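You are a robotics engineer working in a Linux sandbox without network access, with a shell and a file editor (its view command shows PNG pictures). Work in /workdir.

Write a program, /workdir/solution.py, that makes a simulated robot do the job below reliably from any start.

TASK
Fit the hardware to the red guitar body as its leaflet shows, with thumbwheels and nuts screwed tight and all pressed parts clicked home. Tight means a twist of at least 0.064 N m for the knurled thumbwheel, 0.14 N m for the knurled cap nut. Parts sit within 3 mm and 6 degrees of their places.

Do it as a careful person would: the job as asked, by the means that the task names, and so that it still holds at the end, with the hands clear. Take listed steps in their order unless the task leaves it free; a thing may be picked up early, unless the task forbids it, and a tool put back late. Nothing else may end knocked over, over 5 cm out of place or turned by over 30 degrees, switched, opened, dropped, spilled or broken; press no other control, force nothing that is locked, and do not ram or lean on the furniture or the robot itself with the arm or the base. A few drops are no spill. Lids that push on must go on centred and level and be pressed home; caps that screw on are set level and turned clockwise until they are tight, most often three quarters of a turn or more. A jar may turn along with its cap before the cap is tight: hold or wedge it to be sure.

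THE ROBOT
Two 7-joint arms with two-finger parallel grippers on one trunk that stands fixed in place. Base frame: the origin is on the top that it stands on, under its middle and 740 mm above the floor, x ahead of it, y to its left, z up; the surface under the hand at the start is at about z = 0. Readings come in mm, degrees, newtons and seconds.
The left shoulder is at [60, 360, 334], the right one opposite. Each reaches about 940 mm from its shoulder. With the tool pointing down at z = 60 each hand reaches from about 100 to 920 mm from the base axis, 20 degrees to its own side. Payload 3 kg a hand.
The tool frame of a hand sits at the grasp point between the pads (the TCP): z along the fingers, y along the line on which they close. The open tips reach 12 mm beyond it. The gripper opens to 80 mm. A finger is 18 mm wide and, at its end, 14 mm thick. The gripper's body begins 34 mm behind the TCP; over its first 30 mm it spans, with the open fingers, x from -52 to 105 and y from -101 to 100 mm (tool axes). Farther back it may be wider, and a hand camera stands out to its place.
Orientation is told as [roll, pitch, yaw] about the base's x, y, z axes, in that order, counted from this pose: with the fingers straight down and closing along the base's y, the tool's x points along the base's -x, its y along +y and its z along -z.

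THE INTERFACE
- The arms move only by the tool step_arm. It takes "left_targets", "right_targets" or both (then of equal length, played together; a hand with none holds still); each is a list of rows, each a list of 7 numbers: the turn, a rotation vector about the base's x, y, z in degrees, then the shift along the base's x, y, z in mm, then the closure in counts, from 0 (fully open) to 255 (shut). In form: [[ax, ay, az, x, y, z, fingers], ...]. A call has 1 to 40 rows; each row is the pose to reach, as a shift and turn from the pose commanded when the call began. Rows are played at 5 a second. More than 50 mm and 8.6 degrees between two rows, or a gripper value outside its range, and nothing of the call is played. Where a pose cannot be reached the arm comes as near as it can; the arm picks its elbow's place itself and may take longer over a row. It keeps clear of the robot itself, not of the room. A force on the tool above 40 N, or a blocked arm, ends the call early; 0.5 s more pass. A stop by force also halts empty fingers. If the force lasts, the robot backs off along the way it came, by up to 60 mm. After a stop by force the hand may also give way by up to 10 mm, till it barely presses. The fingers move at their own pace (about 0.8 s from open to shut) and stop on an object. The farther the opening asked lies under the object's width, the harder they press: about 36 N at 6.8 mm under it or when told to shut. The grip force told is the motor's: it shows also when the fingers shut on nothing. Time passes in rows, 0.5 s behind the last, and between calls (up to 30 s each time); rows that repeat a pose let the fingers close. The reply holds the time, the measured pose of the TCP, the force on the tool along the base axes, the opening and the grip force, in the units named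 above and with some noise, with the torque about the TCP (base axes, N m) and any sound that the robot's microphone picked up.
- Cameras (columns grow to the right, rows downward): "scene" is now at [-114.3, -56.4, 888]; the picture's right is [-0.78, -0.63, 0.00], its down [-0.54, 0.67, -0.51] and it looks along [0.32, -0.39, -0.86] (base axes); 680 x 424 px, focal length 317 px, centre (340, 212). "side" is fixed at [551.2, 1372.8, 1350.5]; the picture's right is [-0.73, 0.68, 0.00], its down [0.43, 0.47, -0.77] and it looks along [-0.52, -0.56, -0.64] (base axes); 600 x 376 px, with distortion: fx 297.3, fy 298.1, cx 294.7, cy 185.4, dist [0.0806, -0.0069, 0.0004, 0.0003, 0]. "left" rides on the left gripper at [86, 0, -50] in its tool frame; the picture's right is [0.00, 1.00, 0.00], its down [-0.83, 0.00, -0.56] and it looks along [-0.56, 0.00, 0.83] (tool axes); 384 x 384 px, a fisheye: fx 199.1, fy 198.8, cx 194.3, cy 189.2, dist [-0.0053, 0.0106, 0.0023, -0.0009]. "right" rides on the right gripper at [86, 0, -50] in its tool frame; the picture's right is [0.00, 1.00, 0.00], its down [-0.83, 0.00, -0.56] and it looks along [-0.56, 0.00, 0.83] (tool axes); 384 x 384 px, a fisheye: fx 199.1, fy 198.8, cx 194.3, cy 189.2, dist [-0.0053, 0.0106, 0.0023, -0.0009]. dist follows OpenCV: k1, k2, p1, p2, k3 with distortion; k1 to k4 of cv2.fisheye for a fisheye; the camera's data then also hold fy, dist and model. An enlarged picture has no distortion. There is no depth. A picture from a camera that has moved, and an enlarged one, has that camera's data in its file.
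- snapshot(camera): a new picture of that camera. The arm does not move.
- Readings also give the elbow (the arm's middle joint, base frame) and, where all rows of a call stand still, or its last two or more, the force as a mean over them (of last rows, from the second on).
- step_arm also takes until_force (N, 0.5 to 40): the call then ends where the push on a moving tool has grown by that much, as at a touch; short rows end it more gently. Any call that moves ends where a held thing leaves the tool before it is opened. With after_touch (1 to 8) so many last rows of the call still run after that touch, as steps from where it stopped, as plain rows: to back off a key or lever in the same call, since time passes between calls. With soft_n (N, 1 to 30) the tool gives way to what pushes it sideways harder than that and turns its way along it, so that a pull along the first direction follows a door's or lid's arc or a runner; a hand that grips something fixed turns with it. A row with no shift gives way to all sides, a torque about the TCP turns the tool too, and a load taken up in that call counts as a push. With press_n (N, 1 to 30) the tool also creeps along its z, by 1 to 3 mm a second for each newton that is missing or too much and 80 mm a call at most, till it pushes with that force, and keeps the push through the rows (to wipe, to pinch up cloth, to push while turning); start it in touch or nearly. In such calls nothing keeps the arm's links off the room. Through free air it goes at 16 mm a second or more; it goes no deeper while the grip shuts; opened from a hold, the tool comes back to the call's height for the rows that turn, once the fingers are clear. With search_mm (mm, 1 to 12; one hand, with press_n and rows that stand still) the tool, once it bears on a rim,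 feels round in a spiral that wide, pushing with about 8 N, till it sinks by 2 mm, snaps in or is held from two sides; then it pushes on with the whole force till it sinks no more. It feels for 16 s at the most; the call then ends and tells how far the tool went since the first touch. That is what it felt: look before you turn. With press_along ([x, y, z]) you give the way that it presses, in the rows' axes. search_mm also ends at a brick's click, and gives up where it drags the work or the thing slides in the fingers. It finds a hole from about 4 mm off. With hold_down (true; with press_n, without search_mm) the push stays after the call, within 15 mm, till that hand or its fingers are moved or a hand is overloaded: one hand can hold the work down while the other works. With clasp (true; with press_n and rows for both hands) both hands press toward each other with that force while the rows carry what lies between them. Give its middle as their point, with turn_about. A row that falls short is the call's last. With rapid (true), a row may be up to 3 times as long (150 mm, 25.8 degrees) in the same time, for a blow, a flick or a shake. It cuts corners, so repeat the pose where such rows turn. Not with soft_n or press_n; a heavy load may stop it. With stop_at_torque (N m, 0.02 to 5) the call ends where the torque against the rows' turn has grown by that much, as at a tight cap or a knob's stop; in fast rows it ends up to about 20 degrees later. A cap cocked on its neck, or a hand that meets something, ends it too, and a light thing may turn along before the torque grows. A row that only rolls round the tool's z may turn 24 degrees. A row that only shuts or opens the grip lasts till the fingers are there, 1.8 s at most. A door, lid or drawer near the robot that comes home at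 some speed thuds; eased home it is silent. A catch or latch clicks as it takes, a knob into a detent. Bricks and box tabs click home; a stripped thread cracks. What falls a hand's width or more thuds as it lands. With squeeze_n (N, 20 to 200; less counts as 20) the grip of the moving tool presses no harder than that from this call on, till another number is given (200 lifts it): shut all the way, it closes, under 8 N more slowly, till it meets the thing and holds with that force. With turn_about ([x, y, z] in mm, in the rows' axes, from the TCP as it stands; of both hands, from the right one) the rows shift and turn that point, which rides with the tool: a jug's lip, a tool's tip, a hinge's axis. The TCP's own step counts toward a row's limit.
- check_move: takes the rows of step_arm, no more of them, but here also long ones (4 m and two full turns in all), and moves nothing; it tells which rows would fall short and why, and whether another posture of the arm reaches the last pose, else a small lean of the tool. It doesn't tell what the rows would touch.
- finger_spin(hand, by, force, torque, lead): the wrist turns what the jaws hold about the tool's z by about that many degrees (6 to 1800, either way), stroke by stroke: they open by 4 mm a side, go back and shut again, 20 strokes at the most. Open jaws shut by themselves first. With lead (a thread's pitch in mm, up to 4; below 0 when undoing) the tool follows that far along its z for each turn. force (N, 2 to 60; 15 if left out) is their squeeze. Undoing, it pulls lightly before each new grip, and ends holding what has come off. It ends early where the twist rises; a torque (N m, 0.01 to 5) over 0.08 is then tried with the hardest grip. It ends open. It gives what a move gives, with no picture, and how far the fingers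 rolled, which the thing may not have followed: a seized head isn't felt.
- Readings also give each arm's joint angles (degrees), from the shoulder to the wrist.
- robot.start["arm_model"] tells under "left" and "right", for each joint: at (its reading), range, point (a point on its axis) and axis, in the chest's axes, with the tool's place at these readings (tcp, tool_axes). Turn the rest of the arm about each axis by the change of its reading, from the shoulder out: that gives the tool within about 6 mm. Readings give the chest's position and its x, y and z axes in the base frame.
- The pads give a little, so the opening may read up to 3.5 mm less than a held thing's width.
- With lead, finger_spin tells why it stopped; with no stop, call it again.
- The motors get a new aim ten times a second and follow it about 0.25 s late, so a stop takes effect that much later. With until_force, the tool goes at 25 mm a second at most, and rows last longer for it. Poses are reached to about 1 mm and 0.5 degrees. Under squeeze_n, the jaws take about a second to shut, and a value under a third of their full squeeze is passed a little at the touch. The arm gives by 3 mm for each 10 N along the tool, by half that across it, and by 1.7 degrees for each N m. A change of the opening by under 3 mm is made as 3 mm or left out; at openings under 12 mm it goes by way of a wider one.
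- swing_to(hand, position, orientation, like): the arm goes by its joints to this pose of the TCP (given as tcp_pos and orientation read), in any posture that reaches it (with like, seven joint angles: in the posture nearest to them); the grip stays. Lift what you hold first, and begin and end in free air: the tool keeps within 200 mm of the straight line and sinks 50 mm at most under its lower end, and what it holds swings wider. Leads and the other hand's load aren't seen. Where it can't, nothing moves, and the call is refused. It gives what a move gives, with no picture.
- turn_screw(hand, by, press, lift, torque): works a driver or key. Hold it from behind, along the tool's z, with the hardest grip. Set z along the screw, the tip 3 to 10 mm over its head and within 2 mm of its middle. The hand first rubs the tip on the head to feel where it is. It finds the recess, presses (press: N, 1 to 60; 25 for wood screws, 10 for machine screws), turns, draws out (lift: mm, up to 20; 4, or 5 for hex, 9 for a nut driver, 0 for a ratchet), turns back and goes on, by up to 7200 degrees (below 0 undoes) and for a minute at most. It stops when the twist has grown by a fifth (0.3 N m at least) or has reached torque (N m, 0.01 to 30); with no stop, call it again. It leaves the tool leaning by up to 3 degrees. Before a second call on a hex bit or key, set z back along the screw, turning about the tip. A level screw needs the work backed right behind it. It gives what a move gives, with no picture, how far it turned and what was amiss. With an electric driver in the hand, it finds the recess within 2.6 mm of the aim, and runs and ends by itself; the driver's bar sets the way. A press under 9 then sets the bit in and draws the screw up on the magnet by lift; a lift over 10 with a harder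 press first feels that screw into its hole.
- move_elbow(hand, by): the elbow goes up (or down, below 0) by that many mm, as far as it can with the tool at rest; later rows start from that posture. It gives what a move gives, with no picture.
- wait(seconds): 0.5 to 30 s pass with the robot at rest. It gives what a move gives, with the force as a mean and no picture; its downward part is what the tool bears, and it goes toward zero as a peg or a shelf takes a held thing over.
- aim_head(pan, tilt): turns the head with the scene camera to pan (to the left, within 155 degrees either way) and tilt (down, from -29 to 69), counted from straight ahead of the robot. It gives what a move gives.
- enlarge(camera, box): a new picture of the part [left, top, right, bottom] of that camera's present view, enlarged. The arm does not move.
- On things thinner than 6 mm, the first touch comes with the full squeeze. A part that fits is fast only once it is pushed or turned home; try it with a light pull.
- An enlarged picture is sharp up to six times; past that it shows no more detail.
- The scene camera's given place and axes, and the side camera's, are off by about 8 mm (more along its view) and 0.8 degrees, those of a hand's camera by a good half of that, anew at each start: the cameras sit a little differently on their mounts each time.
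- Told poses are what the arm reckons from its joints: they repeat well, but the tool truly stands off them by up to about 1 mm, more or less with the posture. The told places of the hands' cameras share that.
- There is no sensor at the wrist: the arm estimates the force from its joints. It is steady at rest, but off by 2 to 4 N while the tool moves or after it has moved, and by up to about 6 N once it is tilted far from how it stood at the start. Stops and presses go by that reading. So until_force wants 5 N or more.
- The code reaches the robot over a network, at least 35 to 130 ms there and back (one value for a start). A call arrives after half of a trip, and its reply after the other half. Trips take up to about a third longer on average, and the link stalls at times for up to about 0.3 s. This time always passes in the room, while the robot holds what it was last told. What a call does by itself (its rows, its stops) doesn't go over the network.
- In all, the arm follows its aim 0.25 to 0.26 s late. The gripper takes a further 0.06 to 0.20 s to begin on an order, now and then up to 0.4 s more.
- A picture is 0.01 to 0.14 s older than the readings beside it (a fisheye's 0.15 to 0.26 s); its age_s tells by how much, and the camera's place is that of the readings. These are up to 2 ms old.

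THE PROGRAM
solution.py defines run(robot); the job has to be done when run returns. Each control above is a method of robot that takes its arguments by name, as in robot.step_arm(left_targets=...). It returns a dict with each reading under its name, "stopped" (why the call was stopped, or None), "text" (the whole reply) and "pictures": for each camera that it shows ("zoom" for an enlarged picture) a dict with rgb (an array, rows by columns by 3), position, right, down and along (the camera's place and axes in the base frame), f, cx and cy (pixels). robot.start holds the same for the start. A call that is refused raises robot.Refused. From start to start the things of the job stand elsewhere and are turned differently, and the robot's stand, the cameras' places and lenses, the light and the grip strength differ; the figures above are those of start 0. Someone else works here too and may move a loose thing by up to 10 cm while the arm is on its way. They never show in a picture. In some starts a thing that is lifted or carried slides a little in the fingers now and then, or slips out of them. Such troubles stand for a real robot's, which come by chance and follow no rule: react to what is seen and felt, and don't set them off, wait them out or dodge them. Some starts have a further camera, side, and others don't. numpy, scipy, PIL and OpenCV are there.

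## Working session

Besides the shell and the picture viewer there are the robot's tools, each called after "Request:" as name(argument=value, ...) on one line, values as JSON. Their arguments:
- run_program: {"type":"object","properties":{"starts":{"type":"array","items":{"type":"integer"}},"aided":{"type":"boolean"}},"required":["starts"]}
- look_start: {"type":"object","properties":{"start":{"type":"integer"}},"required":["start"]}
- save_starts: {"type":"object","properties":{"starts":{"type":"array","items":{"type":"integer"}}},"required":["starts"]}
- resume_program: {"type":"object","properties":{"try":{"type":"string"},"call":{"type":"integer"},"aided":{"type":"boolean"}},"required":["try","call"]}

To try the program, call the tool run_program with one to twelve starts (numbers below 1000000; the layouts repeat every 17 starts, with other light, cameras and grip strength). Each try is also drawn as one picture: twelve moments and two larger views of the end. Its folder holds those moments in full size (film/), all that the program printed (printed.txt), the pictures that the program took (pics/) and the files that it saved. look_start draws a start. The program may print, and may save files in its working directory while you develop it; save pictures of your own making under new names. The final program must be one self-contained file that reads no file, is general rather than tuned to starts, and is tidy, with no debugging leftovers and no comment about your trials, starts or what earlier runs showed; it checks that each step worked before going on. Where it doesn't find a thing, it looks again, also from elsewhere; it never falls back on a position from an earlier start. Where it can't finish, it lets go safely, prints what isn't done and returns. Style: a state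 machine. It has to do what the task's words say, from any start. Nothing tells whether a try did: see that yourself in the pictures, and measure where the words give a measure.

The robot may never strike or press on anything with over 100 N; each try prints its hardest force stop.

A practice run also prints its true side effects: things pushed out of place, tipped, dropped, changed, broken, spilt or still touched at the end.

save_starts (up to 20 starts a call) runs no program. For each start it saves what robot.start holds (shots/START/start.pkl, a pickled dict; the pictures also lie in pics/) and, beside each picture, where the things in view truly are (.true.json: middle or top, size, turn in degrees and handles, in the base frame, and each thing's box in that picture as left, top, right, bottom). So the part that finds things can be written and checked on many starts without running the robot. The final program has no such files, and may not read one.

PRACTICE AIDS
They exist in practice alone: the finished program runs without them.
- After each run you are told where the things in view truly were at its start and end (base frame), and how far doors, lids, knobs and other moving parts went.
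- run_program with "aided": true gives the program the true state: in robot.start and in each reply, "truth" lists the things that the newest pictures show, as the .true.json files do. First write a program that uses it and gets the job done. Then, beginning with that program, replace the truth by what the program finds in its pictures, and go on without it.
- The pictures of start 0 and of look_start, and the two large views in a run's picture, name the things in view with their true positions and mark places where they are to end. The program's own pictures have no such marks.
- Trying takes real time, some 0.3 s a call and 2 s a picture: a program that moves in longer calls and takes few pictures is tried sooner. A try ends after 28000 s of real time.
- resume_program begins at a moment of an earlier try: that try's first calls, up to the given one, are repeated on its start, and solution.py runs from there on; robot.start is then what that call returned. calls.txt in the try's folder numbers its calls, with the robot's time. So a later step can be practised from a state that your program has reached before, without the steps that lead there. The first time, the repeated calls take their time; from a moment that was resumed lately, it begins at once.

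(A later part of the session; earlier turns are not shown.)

```bash
cd /workdir; ls; wc -l src/*.py; ls runs | tail -15; cat solution.py | head -40
```

```text
dev
pics
runs
shots
solution.py
src
src_v1
src_v2
src_v3
src_v4
src_v5
src_v6
src_v7
src_v8
src_v9
start0
    78 src/00_head.py
    98 src/10_kin.py
   195 src/20_shape.py
   286 src/25_parts.py
   120 src/30_room.py
   256 src/40_view.py
   246 src/45_search.py
   344 src/50_arm.py
   403 src/60_grasp.py
   737 src/70_job.py
  2763 total
042_start622
042_start623
042_start626
042_start627
042_start628
043_start714
043_start715
043_start716
043_start718
043_start721
043_start722
043_start723
043_start724
043_start726
043_start735
import sys; sys.path.insert(0,'/workdir/dev')
from harness import *
Job.PATIENCE=30
def keep(*numbers):
    def prepare(job):
        for k,s in enumerate(job.seats): s.done=k not in numbers
    return prepare
def run(robot):
    no=lambda p: False
    if N==718: main(robot,limit=900,only=no,prepare=keep(8,9,11),misplace={RING:pose(3,1.5)})
    elif N==735: main(robot,limit=900,only=no,prepare=keep(8,9,11),misplace={PICKGUARD:pose(40,-13)@pose(yaw=-3.5)@pose(-40,13),RING:pose(yaw=5)})
    elif N==716: main(robot,limit=900,only=no,prepare=keep(8,9,11),misplace={PICKGUARD:pose(1,3.5),RING:pose(-2,-3)})
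    elif N==723: main(robot,limit=900,only=no,prepare=keep(8,9,11),misplace={PICKGUARD:pose(-40,-13)@pose(yaw=4)@pose(40,13),RING:pose(4,0,yaw=-3)})
    else:
        order=[BRIDGE,PANEL,TAILPIECE]*3
        main(robot,limit=1050,only=no,seats=0,drops=order[N%3:],roll=True,zone=((-230,250),(-330,420)))
```

```bash
cd /workdir; sed -n 1,420p src/70_job.py
```

```text
# ---------------------------------------------------------------------------------- the job

State = Enum("State", "START FIND_GUITAR SURVEY SIGHT SEEK INSPECT CHOOSE PLAN LOCATE NUDGE PICK RAKE SET_DOWN CARRY INSERT "
                      "SNAP RELEASE SCREW PRESS CHECK REVIEW VERIFY RECOVER FINISH DONE")


class Job:
    """The state machine. Each state is the method of its name and returns the next state.

    The right arm fits each part from a square grasp. A part that lies too awkwardly for that is a chore:
    either arm first moves it into the open. Where the fingers do not get round it, it is raked out with the
    end of a long part, or nudged out with the fingertips.
    """

    PATIENCE = 40        # strikes that one seat may cost
    COMFORTABLE = 350    # the highest cost of a grasp with which a part is fitted

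    def __init__(self, robot):
        self.room, self.seats = Room(), leaflet()
        self.arms = self.right, self.left = Arm(robot, "right", self.room), Arm(robot, "left", self.room)
        self.right.other, self.left.other = self.left, self.right
        self.arm = self.right
        self.random = np.random.default_rng(0)
        self.chores = []             # the last one is done first
        self.overviews = []
        self.search = None           # for a lost part: the overviews that are still to be taken again, and the leads
        self.strikes = self.surveys = 0
        self.part = self.grasp = None
        self.stuck = None            # the part that is to be raked out with this one
        self.held = None             # the part's pose in the tool frame, while it is in the hand
        self.righted = False         # whether it lay tipped when it was taken
        self.misfit = False          # whether something has gone wrong since
        self.first_sight = None      # that pose as the hand's camera saw it after the grip, and how sure that was
        self.place = None            # the seat's pose as the part is turned to go in, in the guitar's frame
        self.guitar = None           # the guitar's pose as it was last seen from close above the seat
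        self.astray = np.eye(4)      # how the part lies beside that seat, if it has missed its pins
        self.inserted = False        # whether the part has been let go in its seat
        self.fast = False            # whether it has been felt to be home or tight
        self.reworks = 0             # how often it has been pressed or screwed since
        self.verified = False        # whether the bridge has been gone back to at the end

    @property
    def seat(self):
        """The first seat of the leaflet that is still empty."""
        return next((seat for seat in self.seats if not seat.done), None)

    @property
    def wanted(self):
        return Counter(seat.kind for seat in self.seats if not seat.done)

    def run(self):
        state = State.START
        while state is not State.DONE:
            try:
                following = getattr(self, state.name.lower())()
            except Exception as setback:    # a Setback, or a fit that fails on a picture that shows too little
                print(f"{state.name}{f' ({self.part.kind.name})' if self.part else ''}: {setback}")
                self.strikes += 1
                following = State.DONE if state is State.FINISH else State.RECOVER
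            state = State.FINISH if self.strikes > self.PATIENCE and following is not State.DONE else following

    # -- finding things

    def start(self):
        """Takes the left hand up and out of the way."""
        T = self.left.tool
        T[0, 3], T[2, 3] = min(T[0, 3], 400), 420
        self.left.move(T)
        self.left.park()
        self.right.rest = np.array(Arm.PARKED["right"], float)
        return State.FIND_GUITAR

    def find_guitar(self):
        for x, y, z in ((400, -300, 380), (380, -80, 420), (340, -420, 450), (400, 150, 420)):
            if self.arm.go(pose(x, y, z, pitch=24) @ FINGERS_DOWN):
                view = self.arm.look((x - 20, y, GUITAR_TOP), 450)
                rough = spot_guitar(view)
                if rough is not None:
                    self.room.guitar, _, _ = fit_guitar([view], GUITAR_CAVITIES, rough, self.arm.error)
                    self.calibrate(self.arm, [view])
                    return State.SURVEY
        raise Setback("the guitar is not in sight")

    def survey(self):
        """Looks over the whole bench for the parts that are still to be fitted, each time from other places."""
        room, self.part, self.search = self.room, None, None
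        self.take_up(self.right)
        self.arm.set_gap(80)
        shift = ((0, 0, 0), (-60, 80, 0), (45, 130, 0))[self.surveys % 3]
        overviews = [Overview(self.arm, point, 140) for point in self.viewpoints() + shift if self.arm.face(point, 380)]
        views = [copy.copy(overview.view) for overview in overviews]
        self.arm.usual_mat = np.mean([view.mat for view in views], (0, 1, 2))
        centre, half = carry(room.guitar, np.array([-35.0, 110, 0])), (400, 565)
        sightings = find_parts(views, room, centre, half, self.wanted)
        fitted = [part for part in room.parts if part.fitted]
        known = [replace(part, score=0) for part in room.loose]
        room.parts = fitted + sift(sightings + known, self.wanted, fitted)
        missing = self.wanted - Counter(part.kind.upright for part in room.loose)
        for kind in missing if self.surveys else ():
            self.part = self.part or self.find_lost(kind, views, centre, half, {0, kind.rest, GUITAR_TOP}, 0.1)
        room.clutter = find_clutter(views, room, centre, half)
        self.chores = [part for kind in reversed(self.wanted) for part in room.loose
                       if part.kind.upright is kind and self.will_be_awkward(part)]
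        for overview in overviews:
            overview.parts = [replace(part) for part in room.parts]
        self.overviews = self.overviews or overviews + [
            Overview(self.arm, point, 165) for point in carry(room.guitar, np.array([(0.0, 100, 0), (0, -75, 0)]))
            if self.arm.face(point, 380)]
        self.surveys += 1
        if self.part:
            room.parts.append(self.part)
        return State.INSPECT if self.part else State.CHOOSE

    def sight(self):
        """Looks at the part from close above."""
        place = self.part.pose[:3, 3]
        self.arm.set_gap(80)
        if self.arm.face(place, 240):
            view = self.arm.look(place, self.part.kind.radius + 50)
            if self.find_again(self.part, [view], 45, [place[2]]):
                self.part.sighted = True
                return State.CHOOSE
        return State.SEEK

    def seek(self):
        """Takes the overviews again, from the place where the part was outward, till something new in them may be the part."""
        part = self.part
        self.take_up(self.right)
        self.arm.set_gap(80)
        self.search = self.search or (sorted(self.overviews, key=lambda overview: apart(pose(*overview.point), part.pose)
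                                             - 60 * overview.over_guitar), [replace(part, score=min(part.score, 0.5))])
        untaken, leads = self.search

        def promise(lead):
            return lead.score * 0.6 ** sum(apart(lead.pose, place) < 8 for place, _ in self.room.tried[-6:-1])

        while True:
            leads[:] = [lead for lead in leads if all(apart(lead.pose, decoy.pose) > 8 for decoy in self.room.decoys)]
            best = max(leads, key=promise, default=None)
            if best and promise(best) > max(0.12, 0.58 - 0.06 * (len(self.overviews) - len(untaken))):
                part.kind, part.pose = best.kind, best.pose
                return State.INSPECT
            if not untaken:
                break
            overview = untaken.pop(0)
            if self.arm.journey(overview.posture):
                leads += overview.leads(self.arm.look(overview.point, overview.half), part)
        self.room.parts.remove(part)
        self.strikes += 3
        return State.SURVEY

    def inspect(self):
        """Looks at the part from close above and from three sides, to tell for sure that it is there and how it lies."""
        part, views = self.part, []
        self.take_up(self.right)
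        self.arm.set_gap(80)
        middle = carry(part.pose, part.kind.height / 2 * UP)
        for toward in (UP, *((part.pose @ pose(yaw=yaw, pitch=35))[:3, 2] for yaw in (90, 0, -90))):
            if self.arm.face(middle, 230, toward=unit(toward * (1, 1, 0) + abs(toward[2]) * UP)):
                views.append(self.arm.look(middle, part.kind.upright.radius + 45))
        found = study(views, self.room, part, self.random) if views else part
        if merit(found, [other for other in self.room.parts if other is not part]) < 0.04 - 0.008 * self.strikes:
            self.room.decoys.append(replace(part))
            self.strikes += 1
            return State.SEEK
        part.kind, part.pose, part.score, part.sighted = found.kind, found.pose, found.score, True
        if self.lies_in_seat():
            self.chores = [chore for chore in self.chores if chore is not part]
            self.guitar, self.inserted, self.reworks = self.room.guitar, True, 0
            self.fast = self.arm.snapped = False
            return State.SCREW if self.seat.torque else State.PRESS
        if part.kind is not part.kind.upright:
            print(f"The {part.kind.name} lies tipped by {lean(part.kind.lie):.0f} degrees.")
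        if part not in self.chores and (part.kind is not part.kind.upright or part.pose[2, 3] > part.kind.rest + 1):
            self.chores.append(part)
        return State.CHOOSE

    # -- choosing what to do

    def choose(self):
        """Takes on the next chore, or else the part for the next seat that is easiest to get."""
        self.chores = [part for part in self.chores if part.tries <= 10]
        self.part, self.stuck = self.chores[-1] if self.chores else None, None
        self.search, self.room.decoys = None, []
        if self.part:
            return State.PLAN if self.part.sighted else State.SIGHT
        if not self.seat:
            return State.FINISH
        options = [(Approach(self.arms, self.room, part, self.random).to_fit(), part)
                   for part in self.room.loose if part.kind.upright is self.seat.kind]
        if not options:
            print(f"The {self.seat.kind.name} has not been found.")
            self.part = Part(self.seat.kind, self.room.guitar)
            self.room.parts.append(self.part)
            self.strikes += 5
            return State.SEEK
        self.grasp, self.part = min(options, key=lambda option: (option[0].cost, option[1].tries))
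        if self.grasp.cost < self.COMFORTABLE + 20 * self.strikes:
            return State.LOCATE
        self.part.tries = min(self.part.tries, 5)
        self.chores.append(self.part)
        self.strikes += 3
        return State.CHOOSE

    def plan(self):
        """Finds a way to move an awkward part. The longer that fails, the farther round it its neighbours have to go first."""
        part = self.part
        part.tries += 1
        approach = Approach(self.arms, self.room, part, self.random)
        self.grasp = approach.to_topple()
        if self.grasp.cost < 400:
            return State.LOCATE
        self.grasp = min(self.grasp, approach.to_move(), key=lambda grasp: grasp.cost - 300 * (grasp.push is None))
        if self.grasp.cost < (450 if part.kind is part.kind.upright or part.tries > 4 else 650):
            return State.LOCATE
        gaps = {other: other.kind.body.distance(carry(inverse(other.pose) @ part.pose, part.kind.skin(4))).min()
                for other in self.room.loose if other.tries < (1 if other in self.chores else 8) and not other.on_its_stand}
        if min(gaps.values(), default=np.inf) < min(25 + 12 * part.tries, 80):
            self.put_first(min(gaps, key=gaps.get))
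            return State.CHOOSE
        rakes = [other for other in self.room.loose if other.kind in RAKES and other not in self.chores and other.tries < 6]
        nudge = approach.to_nudge(self.grasp)
        if rakes:
            grasp, rake = min(((Approach(self.arms, self.room, rake, self.random).to_wield(), rake) for rake in rakes),
                              key=lambda option: option[0].cost + 200 * (option[1].kind is BRIDGE))
            if approach.to_rake(rake.kind, inverse((grasp if grasp.grip else end_grasps(rake.kind)[0]).tool)).cost < nudge.cost:
                self.grasp, self.part, self.stuck = grasp, rake, part
                self.put_first(rake)
                part.tries -= grasp.cost > self.COMFORTABLE
                return State.CHOOSE if grasp.cost > self.COMFORTABLE else State.LOCATE
        self.grasp = nudge
        part.tries += np.isinf(nudge.cost)
        return State.CHOOSE if np.isinf(nudge.cost) else State.LOCATE

    def locate(self):
        """Goes above the part and finds exactly where it lies."""
        arm, part = self.grasp.arm, self.part
        self.room.tried.append((part.pose, part.pose @ self.grasp.tool))
        self.take_up(arm)
        arm.travel(self.grasp.posture)
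        arm.set_gap(self.grasp.gap)
        arm.way = way_out(self.room, part.pose @ self.grasp.tool)
        views = self.look_closer([])
        arm.glide(backed(self.room, part.pose @ self.grasp.tool, 35))
        self.look_closer(views)
        part.sighted = False
        return State.PICK if self.grasp.push is None else State.NUDGE

    # -- moving parts

    def nudge(self):
        """Pushes or drags the part out of its corner with the fingertips, or rolls it over."""
        self.stroke(self.part, self.grasp, 3 * self.grasp.drag)
        kind = self.part.kind
        return State.INSPECT if kind is not kind.upright or (self.grasp.drag and not kind.symmetry) else State.SIGHT

    def pick(self):
        arm, part, grasp = self.arm, self.part, self.grasp
        short = self.reach_down(part.pose @ grasp.tool)
        if short > 2 and not (self.chores and bite(grasp.grip, inverse(part.pose @ grasp.grip.frame) @ arm.tool) > 2.5):
            raise Setback("the hand did not get down to it")
        arm.set_gap(0)
        if not self.is_holding():
            raise Setback(f"the fingers shut to {arm.read('finger_gap')} mm")
        self.held, self.misfit = gripped(part, grasp.grip, arm.tool), False
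        aside = Approach(self.arms, self.room, part, self.random).elbow_room(arm.tool, grasp.grip.width)
        self.righted = part.kind is not part.kind.upright
        if self.righted:
            self.turn_up()
        self.first_sight = self.see_held(self.held)
        if aside.any():
            arm.move(pose(*aside) @ arm.tool, pace=3, until_force=12)
        arm.load = carry(self.held, part.kind.skin(8))
        arm.rise()
        if not self.is_holding():
            raise Setback("it has slipped out of the fingers")
        return State.RAKE if self.stuck else State.SET_DOWN if self.chores else State.CARRY

    def rake(self):
        """Pushes the stuck part toward the open with the far end of the held one, till the fingers can get at it."""
        arm, part = self.arm, self.stuck
        for number in range(9):
            place = part.pose[:3, 3]
            if not (arm.face(place, 250, pitch=0) and self.follow_slide()
                    and self.find_again(part, [arm.look(place, part.kind.radius + 50)], 45, [place[2]])):
                break
            approach = Approach(self.arms, self.room, part, self.random)
            if approach.is_within_grasp():
                break
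            stroke = approach.to_rake(self.part.kind, self.held)
            if stroke.cost > (900 if number else 1e4):
                break
            self.room.tried.append((part.pose, part.pose @ stroke.tool))
            arm.travel(stroke.posture)
            self.stroke(part, stroke, 1.5)
        if not number:
            self.room.tried += [(part.pose, arm.tool)] * 3
        part.sighted = False
        return State.SET_DOWN

    def set_down(self):
        """Puts the part in a roomy place, from where it can be taken squarely."""
        arm, part, grip = self.arm, self.part, self.part.kind.upright.grips[0]
        gap = np.clip(self.grasp.grip.width + (20 if self.righted else 7), 14, 80)
        uses = [[make_grasp(grip, turn, 0, max(grip.tips, 1)) for turn in (0, 180)]]
        if part.kind in RAKES and len(self.chores) > 1:
            uses.append(end_grasps(part.kind)[2:4])
        for self.held, uses in ((self.held, uses), (self.held, uses[:1]), (inverse(self.grasp.tool), uses[:1])):
            posture, spot = choose_spot(arm, self.right.carrying(), self.room, part, self.held, gap, uses, self.random)
            if spot is not None:
                break
        else:
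            posture, spot = self.grasp.posture, part.pose
        arm.travel(posture)
        self.follow_slide()
        tool = spot @ inverse(self.held)
        arm.glide(raised(tool, 35))
        if not arm.move(raised(tool, 6), pace=5, until_force=8):
            arm.move(raised(tool, -1.5), pace=1.5, until_force=8)
        if arm.tool[2, 3] > tool[2, 3] + 5 and not self.misfit:
            self.room.clutter.append(carry(spot, at_height(part.kind.rim[0], 30)))
            raise Setback("something lies where it was to go")
        self.let_go(gap)
        part.pose = spot
        self.chores = [chore for chore in self.chores if chore is not part]
        arm.rise()
        return State.INSPECT if self.righted or self.misfit else State.CHOOSE

    def carry(self):
        """Brings the part above its seat, turned so that the hand has the most room there."""
        arm, seat = self.arm, self.seat
        places = seat.pose @ offsets(yaw=seat.kind.turns(15))
        tools = self.room.guitar @ raised(places, seat.catch) @ inverse(self.held)
        posture, best = self.best_at_seat(tools, self.grasp.grip.width + 4)
        if posture is None or lean(tools[0] @ FINGERS_DOWN) > 8:
            self.chores.append(self.part)
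            self.strikes += 3
            raise Setback("it cannot be fitted as it lies in the fingers")
        arm.travel(posture)
        self.place = places[best]
        self.guitar = self.room.guitar
        return State.INSERT

    # -- fitting parts

    def insert(self):
        """Lines the part up by eye and lowers it till it rests."""
        arm, seat = self.arm, self.seat
        arm.ease(raised(self.seated_tool(), seat.entry + 12), within=0.6)
        if not self.follow_slide():
            raise Setback("it has shifted in the fingers")
        self.see_guitar()
        seated = self.seated_tool()
        arm.ease(raised(seated, seat.entry + 3), pace=10)
        arm.snapped = False
        tips = FINGERTIP + (0, self.grasp.grip.width / 2, 0)
        lowest = GUITAR_TOP + 0.7 - carry(seated, np.r_[tips, tips * (1, -1, 1)])[:, 2].min()
        arm.move(raised(seated, max(-3, lowest)), pace=1.5, until_force=9)
        highest = max(seat.catch, lowest) + min(2.5, (seat.entry - seat.catch) / 2)
        for options in ({}, {"search_mm": 4}):
            if self.height() > highest and self.is_holding() and not arm.snapped:
                arm.press(8, rows=5, **options)
        if not arm.snapped and (self.height() > highest or not self.is_holding()):
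            raise Setback(f"it sticks {self.height():.1f} mm above its seat")
        return State.SNAP if seat.press and seat.kind is not RING and lowest < 0 else State.RELEASE

    def snap(self):
        """Pushes the held part home."""
        for force in (12, 20, 27):
            if not self.arm.snapped:
                self.arm.press(force)
        return State.RELEASE

    def release(self):
        seat = self.seat
        self.let_go(max(12.5, self.grasp.grip.width + (8 if seat.torque else 4)))
        self.part.pose, self.inserted, self.reworks = self.room.guitar @ self.place, True, 0
        self.fast = self.arm.snapped if seat.press else not seat.torque
        return State.CHECK if self.fast else State.SCREW if seat.torque else State.PRESS

    def screw(self):
        """Spins the wheel or nut down its thread till it is tight. One that has bound too high is first undone a turn."""
        arm, seat, grip = self.arm, self.seat, self.seat.kind.grips[0]
        axis = pose(*(self.guitar @ seat.pose)[:3, 3] + (grip.tips + 13.5) * UP)
        self.reworks += 1
        if arm.tool[2, 3] > axis[2, 3] + 20:
            arm.set_gap(grip.width + 8)
            self.come_above(axis, 30, 10)
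        for way in [-1] * 4 * self.fast + [1] * 36:
            wind_up = np.clip(arm.joints[6] - Arm.WOUND_UP - Arm.STROKE * (way < 0), -170, 170)
            arm.ease(axis @ pose(yaw=heading(arm.tool @ FINGERS_DOWN) + wind_up) @ FINGERS_DOWN, pace=8, within=0.7)
            stopped = arm.call("finger_spin", hand=arm.side, by=way * Arm.STROKE, force=30, lead=0.8 * way,
                               torque=seat.torque * (1 if way > 0 else 2))
            if arm.read("finger_gap") < grip.width + 6:
                arm.set_gap(grip.width + 8)
            self.fast = way > 0 and "twist" in (stopped or "")
            if self.fast:
                break
        return State.CHECK

    def press(self):
        """Feels for the part from above with the fingertips, draws it onto its pins if need be, and presses it home."""
        arm, seat = self.arm, self.seat
        x, y, yaw, gap = seat.press or (0, 0, 0, 0)
        self.reworks += 1
        arm.rise()
        arm.set_gap(gap)
        seated, astray, self.astray = self.guitar @ self.place, self.astray, np.eye(4)
        tool = self.come_above(seated @ astray @ pose(x, y, seat.kind.height, yaw=yaw), 180 if gap else 30, 9,
                               (25, -25) if self.reworks == 2 and seat.press else (0, 12, -12))
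        home = seated @ inverse(astray) @ inverse(seated) @ tool
        touched = arm.move(raised(tool, home[2, 3] - tool[2, 3] - 4), pace=1.5, until_force=9)
        if touched and astray[2, 3]:
            arm.drag(raised(home, arm.tool[2, 3] - home[2, 3]), 0.7)
            if arm.tool[2, 3] > home[2, 3] + (seat.entry + seat.catch) / 2:
                arm.press(8, rows=5, search_mm=4, press_along=[0, 0, -1])
        for force in (14, 22, 30) if seat.press and touched else ():
            if not arm.snapped:
```

```bash
cd /workdir; sed -n 420,740p src/70_job.py
```

```text
            if not arm.snapped:
                arm.press(force, press_along=[0, 0, -1])
        arm.relax()
        low_enough = bool(touched) and arm.tool[2, 3] < home[2, 3] + 2
        self.fast = arm.snapped or (low_enough and (not seat.press or self.reworks > 1))
        return State.CHECK

    def check(self):
        """Looks whether the part sits in its place. Where eye and touch disagree, it is worked on again."""
        arm, seat, part, kind = self.arm, self.seat, self.part, self.seat.kind
        arm.rise(35)
        arm.set_gap(70)
        self.see_guitar()
        seated = self.guitar @ self.place
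        view = arm.look(carry(seated, kind.height / 2 * UP), kind.radius + 14)
        shape = Assembly([(kind.shape, self.place)], [])
        T = best_pose([view], shape, self.guitar @ offsets(z=np.arange(-4, 8.1, 0.5)))
        T = fit_shape([view], shape, T, seated, (0.3, 0.3, 3, 1, 1, bool(kind.symmetry)))
        high, sure = (inverse(seated) @ T @ self.place)[2, 3], agreement(view, shape, T)
        astray = best_pose([view], kind.shape, raised(seated, seat.catch / 2) @ surroundings(bool(kind.symmetry)))
        arm.rise()
        if apart(astray, seated) > 4 and agreement(view, kind.shape, astray) > sure + 0.15:
            print(f"The {kind.name} lies beside its place.")
            part.pose, self.inserted = astray, False
            self.put_first(part)
            self.strikes += 1
            return State.INSPECT
        looks_home = sure > 0.4 and high < (0.7 * seat.catch if seat.torque else 3.5)
        if self.fast and (looks_home or self.reworks > 1):
            print(f"Step {seat.step}: the {kind.name} is fitted ({high:+.1f} mm, {sure:.2f}).")
            seat.done = part.fitted = True
            self.inserted, self.strikes = False, 0
            return State.REVIEW if self.seat else State.FINISH if self.verified else State.VERIFY
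        print(f"The {kind.name} is not home yet ({high:+.1f} mm, {sure:.2f}).")
        self.strikes += 1
        if self.reworks < 3:
            return State.SCREW if seat.torque else State.PRESS
        self.inserted = False
        self.put_first(part)
        return State.CHOOSE

    def review(self):
        """Renews the overviews of the guitar that show the part that has just been fitted."""
        place, self.part = self.part.pose, None
        for number, overview in enumerate(self.overviews):
            if overview.over_guitar and apart(pose(*overview.point), place) < 150 and self.arm.journey(overview.posture):
                self.overviews[number] = Overview(self.arm, overview.point, overview.half)
        return State.CHOOSE

    def verify(self):
        """Goes back to the bridge, which nothing fastens, to make sure that it still sits on its wheels."""
        seat = next(seat for seat in self.seats if seat.kind is BRIDGE)
        self.part = next(part for part in self.room.parts if part.kind is BRIDGE)
        self.guitar, self.place, self.reworks = self.room.guitar, seat.pose, 0
        seat.done = self.part.fitted = self.arm.snapped = False
        self.inserted = self.verified = True
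        return State.PRESS

    # -- getting out of trouble

    def recover(self):
        """Gets the hand clear after a setback, and goes on from what it then holds."""
        arm, part = self.arm, self.part
        if not self.right.calibrated:
            return State.START
        if self.held is not None and self.is_holding():
            self.misfit = True
            arm.rise()
            return State.CARRY if self.strikes % 3 and not self.chores else State.SET_DOWN
        if self.held is not None and apart(arm.tool, part.pose) > part.kind.radius + 30:
            part.pose, part.score = pose(*arm.tool[:2, 3]), 0
        self.let_go(max(self.grasp.gap if self.grasp else 0, arm.read("finger_gap")))
        arm.rise()
        if self.inserted:
            self.come_above(self.guitar @ self.place @ pose(z=part.kind.height), 30, 35)
            return State.CHECK
        if not self.surveys or self.strikes % 6 == 0:
            return State.SURVEY
        return State.SEEK if part else State.CHOOSE

    def finish(self):
        """Sets down what the hand still holds, takes the hand away and tells how things stand."""
        arm = self.arm
        undone = [seat.kind.name for seat in self.seats if not seat.done]
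        print("Not done: " + ", ".join(undone) if undone else "All the hardware is fitted.")
        if self.held is not None:
            arm.move(raised(arm.tool, 10 - arm.tool[2, 3]), pace=3, until_force=8)
            self.let_go(self.grasp.gap)
        arm.rise()
        arm.park()
        return State.DONE

    # -- what the states share

    def put_first(self, part):
        """Makes moving the part the next chore."""
        self.chores = [chore for chore in self.chores if chore is not part] + [part]

    def take_up(self, arm):
        """Goes on with this arm, with the other one out of its way."""
        if arm is not self.arm:
            self.arm.park()
            self.arm = arm
        if not arm.calibrated:
            self.calibrate(arm, [])

    def calibrate(self, arm, views):
        """Finds the error of a hand's camera on the guitar; the first arm also fixes the guitar's pose."""
        guitar, known = self.room.guitar, arm.other.calibrated
        for x, y, z, yaw, pitch in ((0, 0, 220, 0, 10), (0, 30, 140, -80, 0), (0, -60, 140, 80, 0), (0, 0, 200, 150, 10),
                                    (0, 0, 200, -150, 10), (0, 60, 110, 0, 0), (-20, -60, 110, 0, 0)):
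            if arm.go(guitar @ pose(x, y, z, yaw=yaw, pitch=pitch) @ FINGERS_DOWN):
                views.append(arm.look(carry(guitar, np.array([-10.0, y, 0])), 0.8 * z))
        for yaw, distance in ((0, 200), (90, 300), (180, 220), (-90, 260), (45, 180), (-45, 340), (135, 240)):
            if len(views) < 7 and arm.face(carry(guitar, np.array([-30.0, 70, 0])), distance, [yaw]):
                views.append(arm.look(carry(guitar, np.array([-20.0, 40, 0])), 150))
        filled = [seat.pose[:3, 3] for seat in self.seats if seat.done]
        cavities = [cavity for cavity in GUITAR_CAVITIES if all(cavity.distance(point) > 0 for point in filled)]
        if len(views) < 2 or not cavities:
            raise Setback(f"the {arm.side} camera does not see enough of the guitar")
        guitar, error, share = fit_guitar(views, cavities, guitar, arm.error, known)
        if share < 0.5:
            raise Setback(f"the {arm.side} camera does not make out the guitar's cavities")
        self.room.guitar, arm.error, arm.calibrated = guitar, error, True

    def viewpoints(self):
        """Points of the bench round the guitar, row by row in a zigzag."""
        columns = (290, 150, -10, -175, -330)
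        points = np.array([(x, y, -GUITAR_TOP) for row, y in enumerate((-370, -220, -60, 100, 265, 440))
                           for x in columns[::1 if row % 2 else -1] if abs(x) > 100 or abs(y) > 150])
        points = carry(self.room.guitar, points)
        from_feet = np.linalg.norm(points[:, None, :2] - self.room.arm_feet, axis=2).min(1)
        return points[(self.room.distance(points + 100 * UP) > -15) & (from_feet > 100)]

    def find_again(self, part, views, half, floors):
        """Renews a part's pose from views of the square round it; False if they do not show it."""
        kind = part.kind.upright
        sightings = find_parts(views, self.room, part.pose[:2, 3], half, {part.kind: self.wanted[kind]}, floors)
        for sighting in sift(sightings, {kind: 1}, [other for other in self.room.parts if other is not part]):
            part.pose = sighting.pose
            return True
        return False

    def find_lost(self, kind, views, centre, half, floors, leniency):
        """The best sighting of a part of a kind, in any of its forms, that is none of the known parts; or None."""
        known = [other for other in self.room.parts if other is not self.part] + self.room.decoys
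        sightings = find_parts(views, self.room, centre, half, dict.fromkeys(kind.forms, 1), floors, max(leniency, 0))
        best = max(sightings, key=lambda sighting: merit(sighting, known), default=None)
        return best if best and merit(best, known) > -leniency else None

    def lies_in_seat(self):
        """Whether the part lies in the seat that is next, or on its pins' tips; if so, that becomes its place."""
        seat, part = self.seat, self.part
        if part.kind.upright is not seat.kind or lean(part.kind.lie) > 12 or self.strikes % 5 == 4:
            return False
        for place in seat.pose @ offsets(yaw=seat.kind.turns(360)):
            off = inverse(self.room.guitar @ place) @ part.pose @ part.kind.lie
            shift, turn, high = np.hypot(*off[:2, 3]), heading(off) * bool(seat.kind.symmetry), off[2, 3]
            within = shift < 2 and abs(turn) < 3 and high < seat.catch + 2 and lean(part.kind.lie) < 8
            if within or (seat.kind in (PICKGUARD, RING) and shift < 10 and abs(turn) < 12 and high < seat.entry + 4):
                self.place, part.kind, part.pose = place, seat.kind, self.room.guitar @ place
                self.astray = np.eye(4) if within else pose(*off[:2, 3], max(high, 1), yaw=turn)
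                return True
        return False

    def turn_up(self):
        """Counts the tipped part in the hand as being in the form in which it is to be set down: as upright as it can be."""
        part, former = self.part, self.part.kind
        _, pitch = righting(former, self.grasp.grip, self.held)
        if pitch is not None:
            tool = pose(pitch=pitch) @ FINGERS_DOWN
            part.kind, level = form_of(former.upright, tool @ self.held @ former.lie)
            change = inverse(tool @ self.held) @ level
            part.pose, self.held, self.grasp.tool = part.pose @ change, self.held @ change, inverse(change) @ self.grasp.tool

    def look_closer(self, views):
        """Refines the part's pose with one more view, unless the part is hidden; returns the views that count."""
        part, kind = self.part, self.part.kind
        view = self.arm.look(carry(part.pose, kind.body.top * UP), kind.radius + 16)
        view = view if part.pose[2, 3] > OFF_THE_BENCH else view.without(self.room.guitar_outline)
        if view.shows(carry(part.pose, kind.probes)).mean() < 0.6:
            return views
        T = part.pose if views else best_pose([view], kind.shape, part.pose @ surroundings(bool(kind.symmetry)))
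        T = fit_shape(views + [view], kind.shape, T, T, (2, 2, 0.7 * len(views), 0, 0, 3 * bool(kind.symmetry)))
        if agreement(view, kind.shape, T) > max(0.4, least_score(kind) - 0.12) - 0.1 * len(views):
            part.pose = raised(T, part.pose[2, 3] - T[2, 3])
            return views + [view]
        if not part.sighted or (views and agreement(view, kind.shape, T) < 0.12):
            raise Setback("it is not where it was")
        return views

    def will_be_awkward(self, part):
        """Whether a part stands on another one, or will have no square grasp when its turn comes."""
        earlier = list(itertools.takewhile(lambda seat: seat.kind is not part.kind, self.seats))
        then = copy.copy(self.room)
        then.parts = ([Part(seat.kind, then.guitar @ seat.pose) for seat in earlier]
                      + [other for other in then.loose if all(other.kind is not seat.kind for seat in earlier)])
        return (part.pose[2, 3] > part.kind.rest + 1 or part.kind is not part.kind.upright
                or Approach(self.arms, then, part, self.random).to_fit().cost > self.COMFORTABLE)

    def reach_down(self, tool):
        """Lowers the hand to a pose; returns by how much it falls short."""
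        arm = self.arm
        arm.ease(backed(self.room, tool, 30), within=0.35)
        arm.move(tool, pace=10, until_force=10)
        arm.settle()
        return np.linalg.norm(arm.tool[:3, 3] - tool[:3, 3])

    def stroke(self, part, nudge, above):
        """Makes a nudge, beginning a little above its pose."""
        arm, way = self.arm, pose(*part.pose[:3, :3] @ nudge.push)
        arm.way = way_out(self.room, part.pose @ nudge.tool)
        if self.reach_down(raised(part.pose @ nudge.tool, above)) > 2:
            raise Setback("the hand did not get down to it")
        start = arm.tool
        if nudge.drag:
            arm.move(raised(start, -5), pace=1.5, until_force=7)
            arm.drag(way @ arm.tool, 3)
        else:
            arm.move(way @ start, pace=5, until_force=12)
            arm.move(pose(*-2 * unit(way[:3, 3])) @ arm.tool)
        part.pose = pose(*(arm.tool - start)[:2, 3]) @ part.pose
        arm.way = way_out(self.room, arm.tool)
        arm.rise()

    def come_above(self, spot, step, height, pitches=(0,)):
        """Takes the fingertips to a height above a spot; returns the tool's pose with them at the spot.

        The hand is turned by the best multiple of `step`, and leans by the best of the `pitches`.
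        """
        self.arm.rise()
        tools = np.array([spot @ pose(yaw=yaw, pitch=pitch) @ pose(x=-9 * np.sign(pitch), z=12) @ FINGERS_DOWN
                          for pitch in pitches for yaw in range(0, 360, step)])
        posture, best = self.best_at_seat(tools, self.arm.read("finger_gap"))
        if posture is None:
            raise Setback("the arm does not reach its seat")
        self.arm.travel(posture)
        self.arm.ease(raised(tools[best], height))
        return tools[best]

    def best_at_seat(self, tools, gap):
        """Which of a stack of tool poses has the most room and suits the arm: the posture above it, and its index."""
        costs = crowding(Relief(self.room, tools[0, :3, 3], self.part).clearance(raised(tools, 1), gap))
        options = [(cost + 3 * lean(tool @ FINGERS_DOWN), pose(2.5 * self.room.trespass(tool)) @ tool, k)
                   for k, (cost, tool) in enumerate(zip(costs, tools))]
        return cheapest(self.arm, options, rolling=self.seat.torque > 0)[1:]

    def is_holding(self):
        width = self.grasp.grip.width
        return max(0.15, width - 5.5) < self.arm.read("finger_gap") < width + 2.5

    def see_held(self, held, least=-np.inf):
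        """The part's pose in the hand as the camera sees it, and how sure that is. Below `least` it looks farther."""
        kind = self.part.kind
        view = self.arm.look(carry(self.arm.tool @ held, kind.height / 2 * UP), kind.radius + 6)
        pads = pose(*carry(view.tool, 6 * UP), yaw=heading(view.tool @ pose(yaw=90)) - 90)
        shifts = dict(x=np.arange(-3, 3.1), z=np.arange(-7, 1.1))
        for slides in (offsets(x=[0]), offsets(**shifts), offsets(**shifts, pitch=range(-75, 76, 3))):
            T = best_pose([view], kind.shape, pads @ slides @ inverse(pads) @ view.tool @ held)
            T = fit_shape([view], kind.shape, T, pads, (0.5, 0.3, 1.5, 0.5, 4, bool(kind.symmetry)), (2, 1.2, 0.7, 0.4))
            if agreement(view, kind.shape, T) > least:
                break
        return inverse(view.tool) @ T, agreement(view, kind.shape, T)

    def follow_slide(self):
        """Takes account of how the part has slid in the fingers; False if the camera cannot tell."""
        if not self.is_holding():
            raise Setback("it has slipped out of the fingers")
        former, former_sure = self.first_sight
        sight, sure = self.see_held(former, max(0.25, 0.7 * former_sure))
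        if sure < max(0.25, 0.5 * former_sure):
            return False
        slide = sight @ inverse(former)
        if np.linalg.norm(sight[:3, 3] - former[:3, 3]) > 0.8 or lean(slide) > 1.5:
            self.held, self.first_sight = slide @ self.held, (sight, sure)
        if lean(slide) > 8:
            raise Setback(f"it has turned by {lean(slide):.0f} degrees in the fingers")
        return True

    def see_guitar(self):
        """Finds the guitar anew round the seat, as this posture's camera sees it."""
        guitar = self.room.guitar
        view = self.arm.look((guitar @ self.place)[:3, 3], 75)
        fitted = [(part.kind.shape, inverse(guitar) @ part.pose) for part in self.room.parts
                  if part.fitted or (part is self.part and self.inserted)]
        in_hand = [] if self.held is None else [(self.part.kind.shape, inverse(guitar) @ view.tool @ self.held)]
        scene = Assembly([(Shape(GUITAR_FIXTURES.blocks[:-4], GUITAR_CAVITIES), np.eye(4)), *fitted], in_hand)
        self.guitar = fit_shape([view], scene, guitar, guitar @ self.place, (1, 1, 0.7, 0.1, 0.1, 0.2))

    def seated_tool(self):
        """The tool's pose with the part seated. Too close to the arm's foot, it leans away by a degree for each mm."""
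        seated = self.guitar @ self.place
        tool, pivot = seated @ inverse(self.held), pose(*(seated @ pose(*(self.seat.press or (0, 0))[:2]))[:3, 3])
        return pivot @ pose(pitch=self.room.trespass(tool)) @ inverse(pivot) @ tool

    def height(self):
        """How high the held part is above its seat."""
        return self.arm.tool[2, 3] - self.seated_tool()[2, 3]

    def let_go(self, gap):
        self.arm.relax()
        self.arm.set_gap(gap)
        self.held, self.arm.load = None, np.zeros((0, 3))


def gripped(part, grip, tool):
    """A part's pose in the tool frame once the fingers have centred it and turned it along their pads."""
    held = inverse(tool) @ part.pose
    _, across, _, middle = (held @ grip.frame)[:3].T
    if not part.kind.symmetry:
        return pose(y=-middle[1]) @ held
    skew = np.cross(across, (0, np.sign(across[1]), 0))
    turn = np.degrees(np.arcsin(np.linalg.norm(skew))) * unit(skew)
    return twist((0, 0, 0, *turn)) @ pose(y=-middle @ across / across[1]) @ held


def run(robot):
    Job(robot).run()
```

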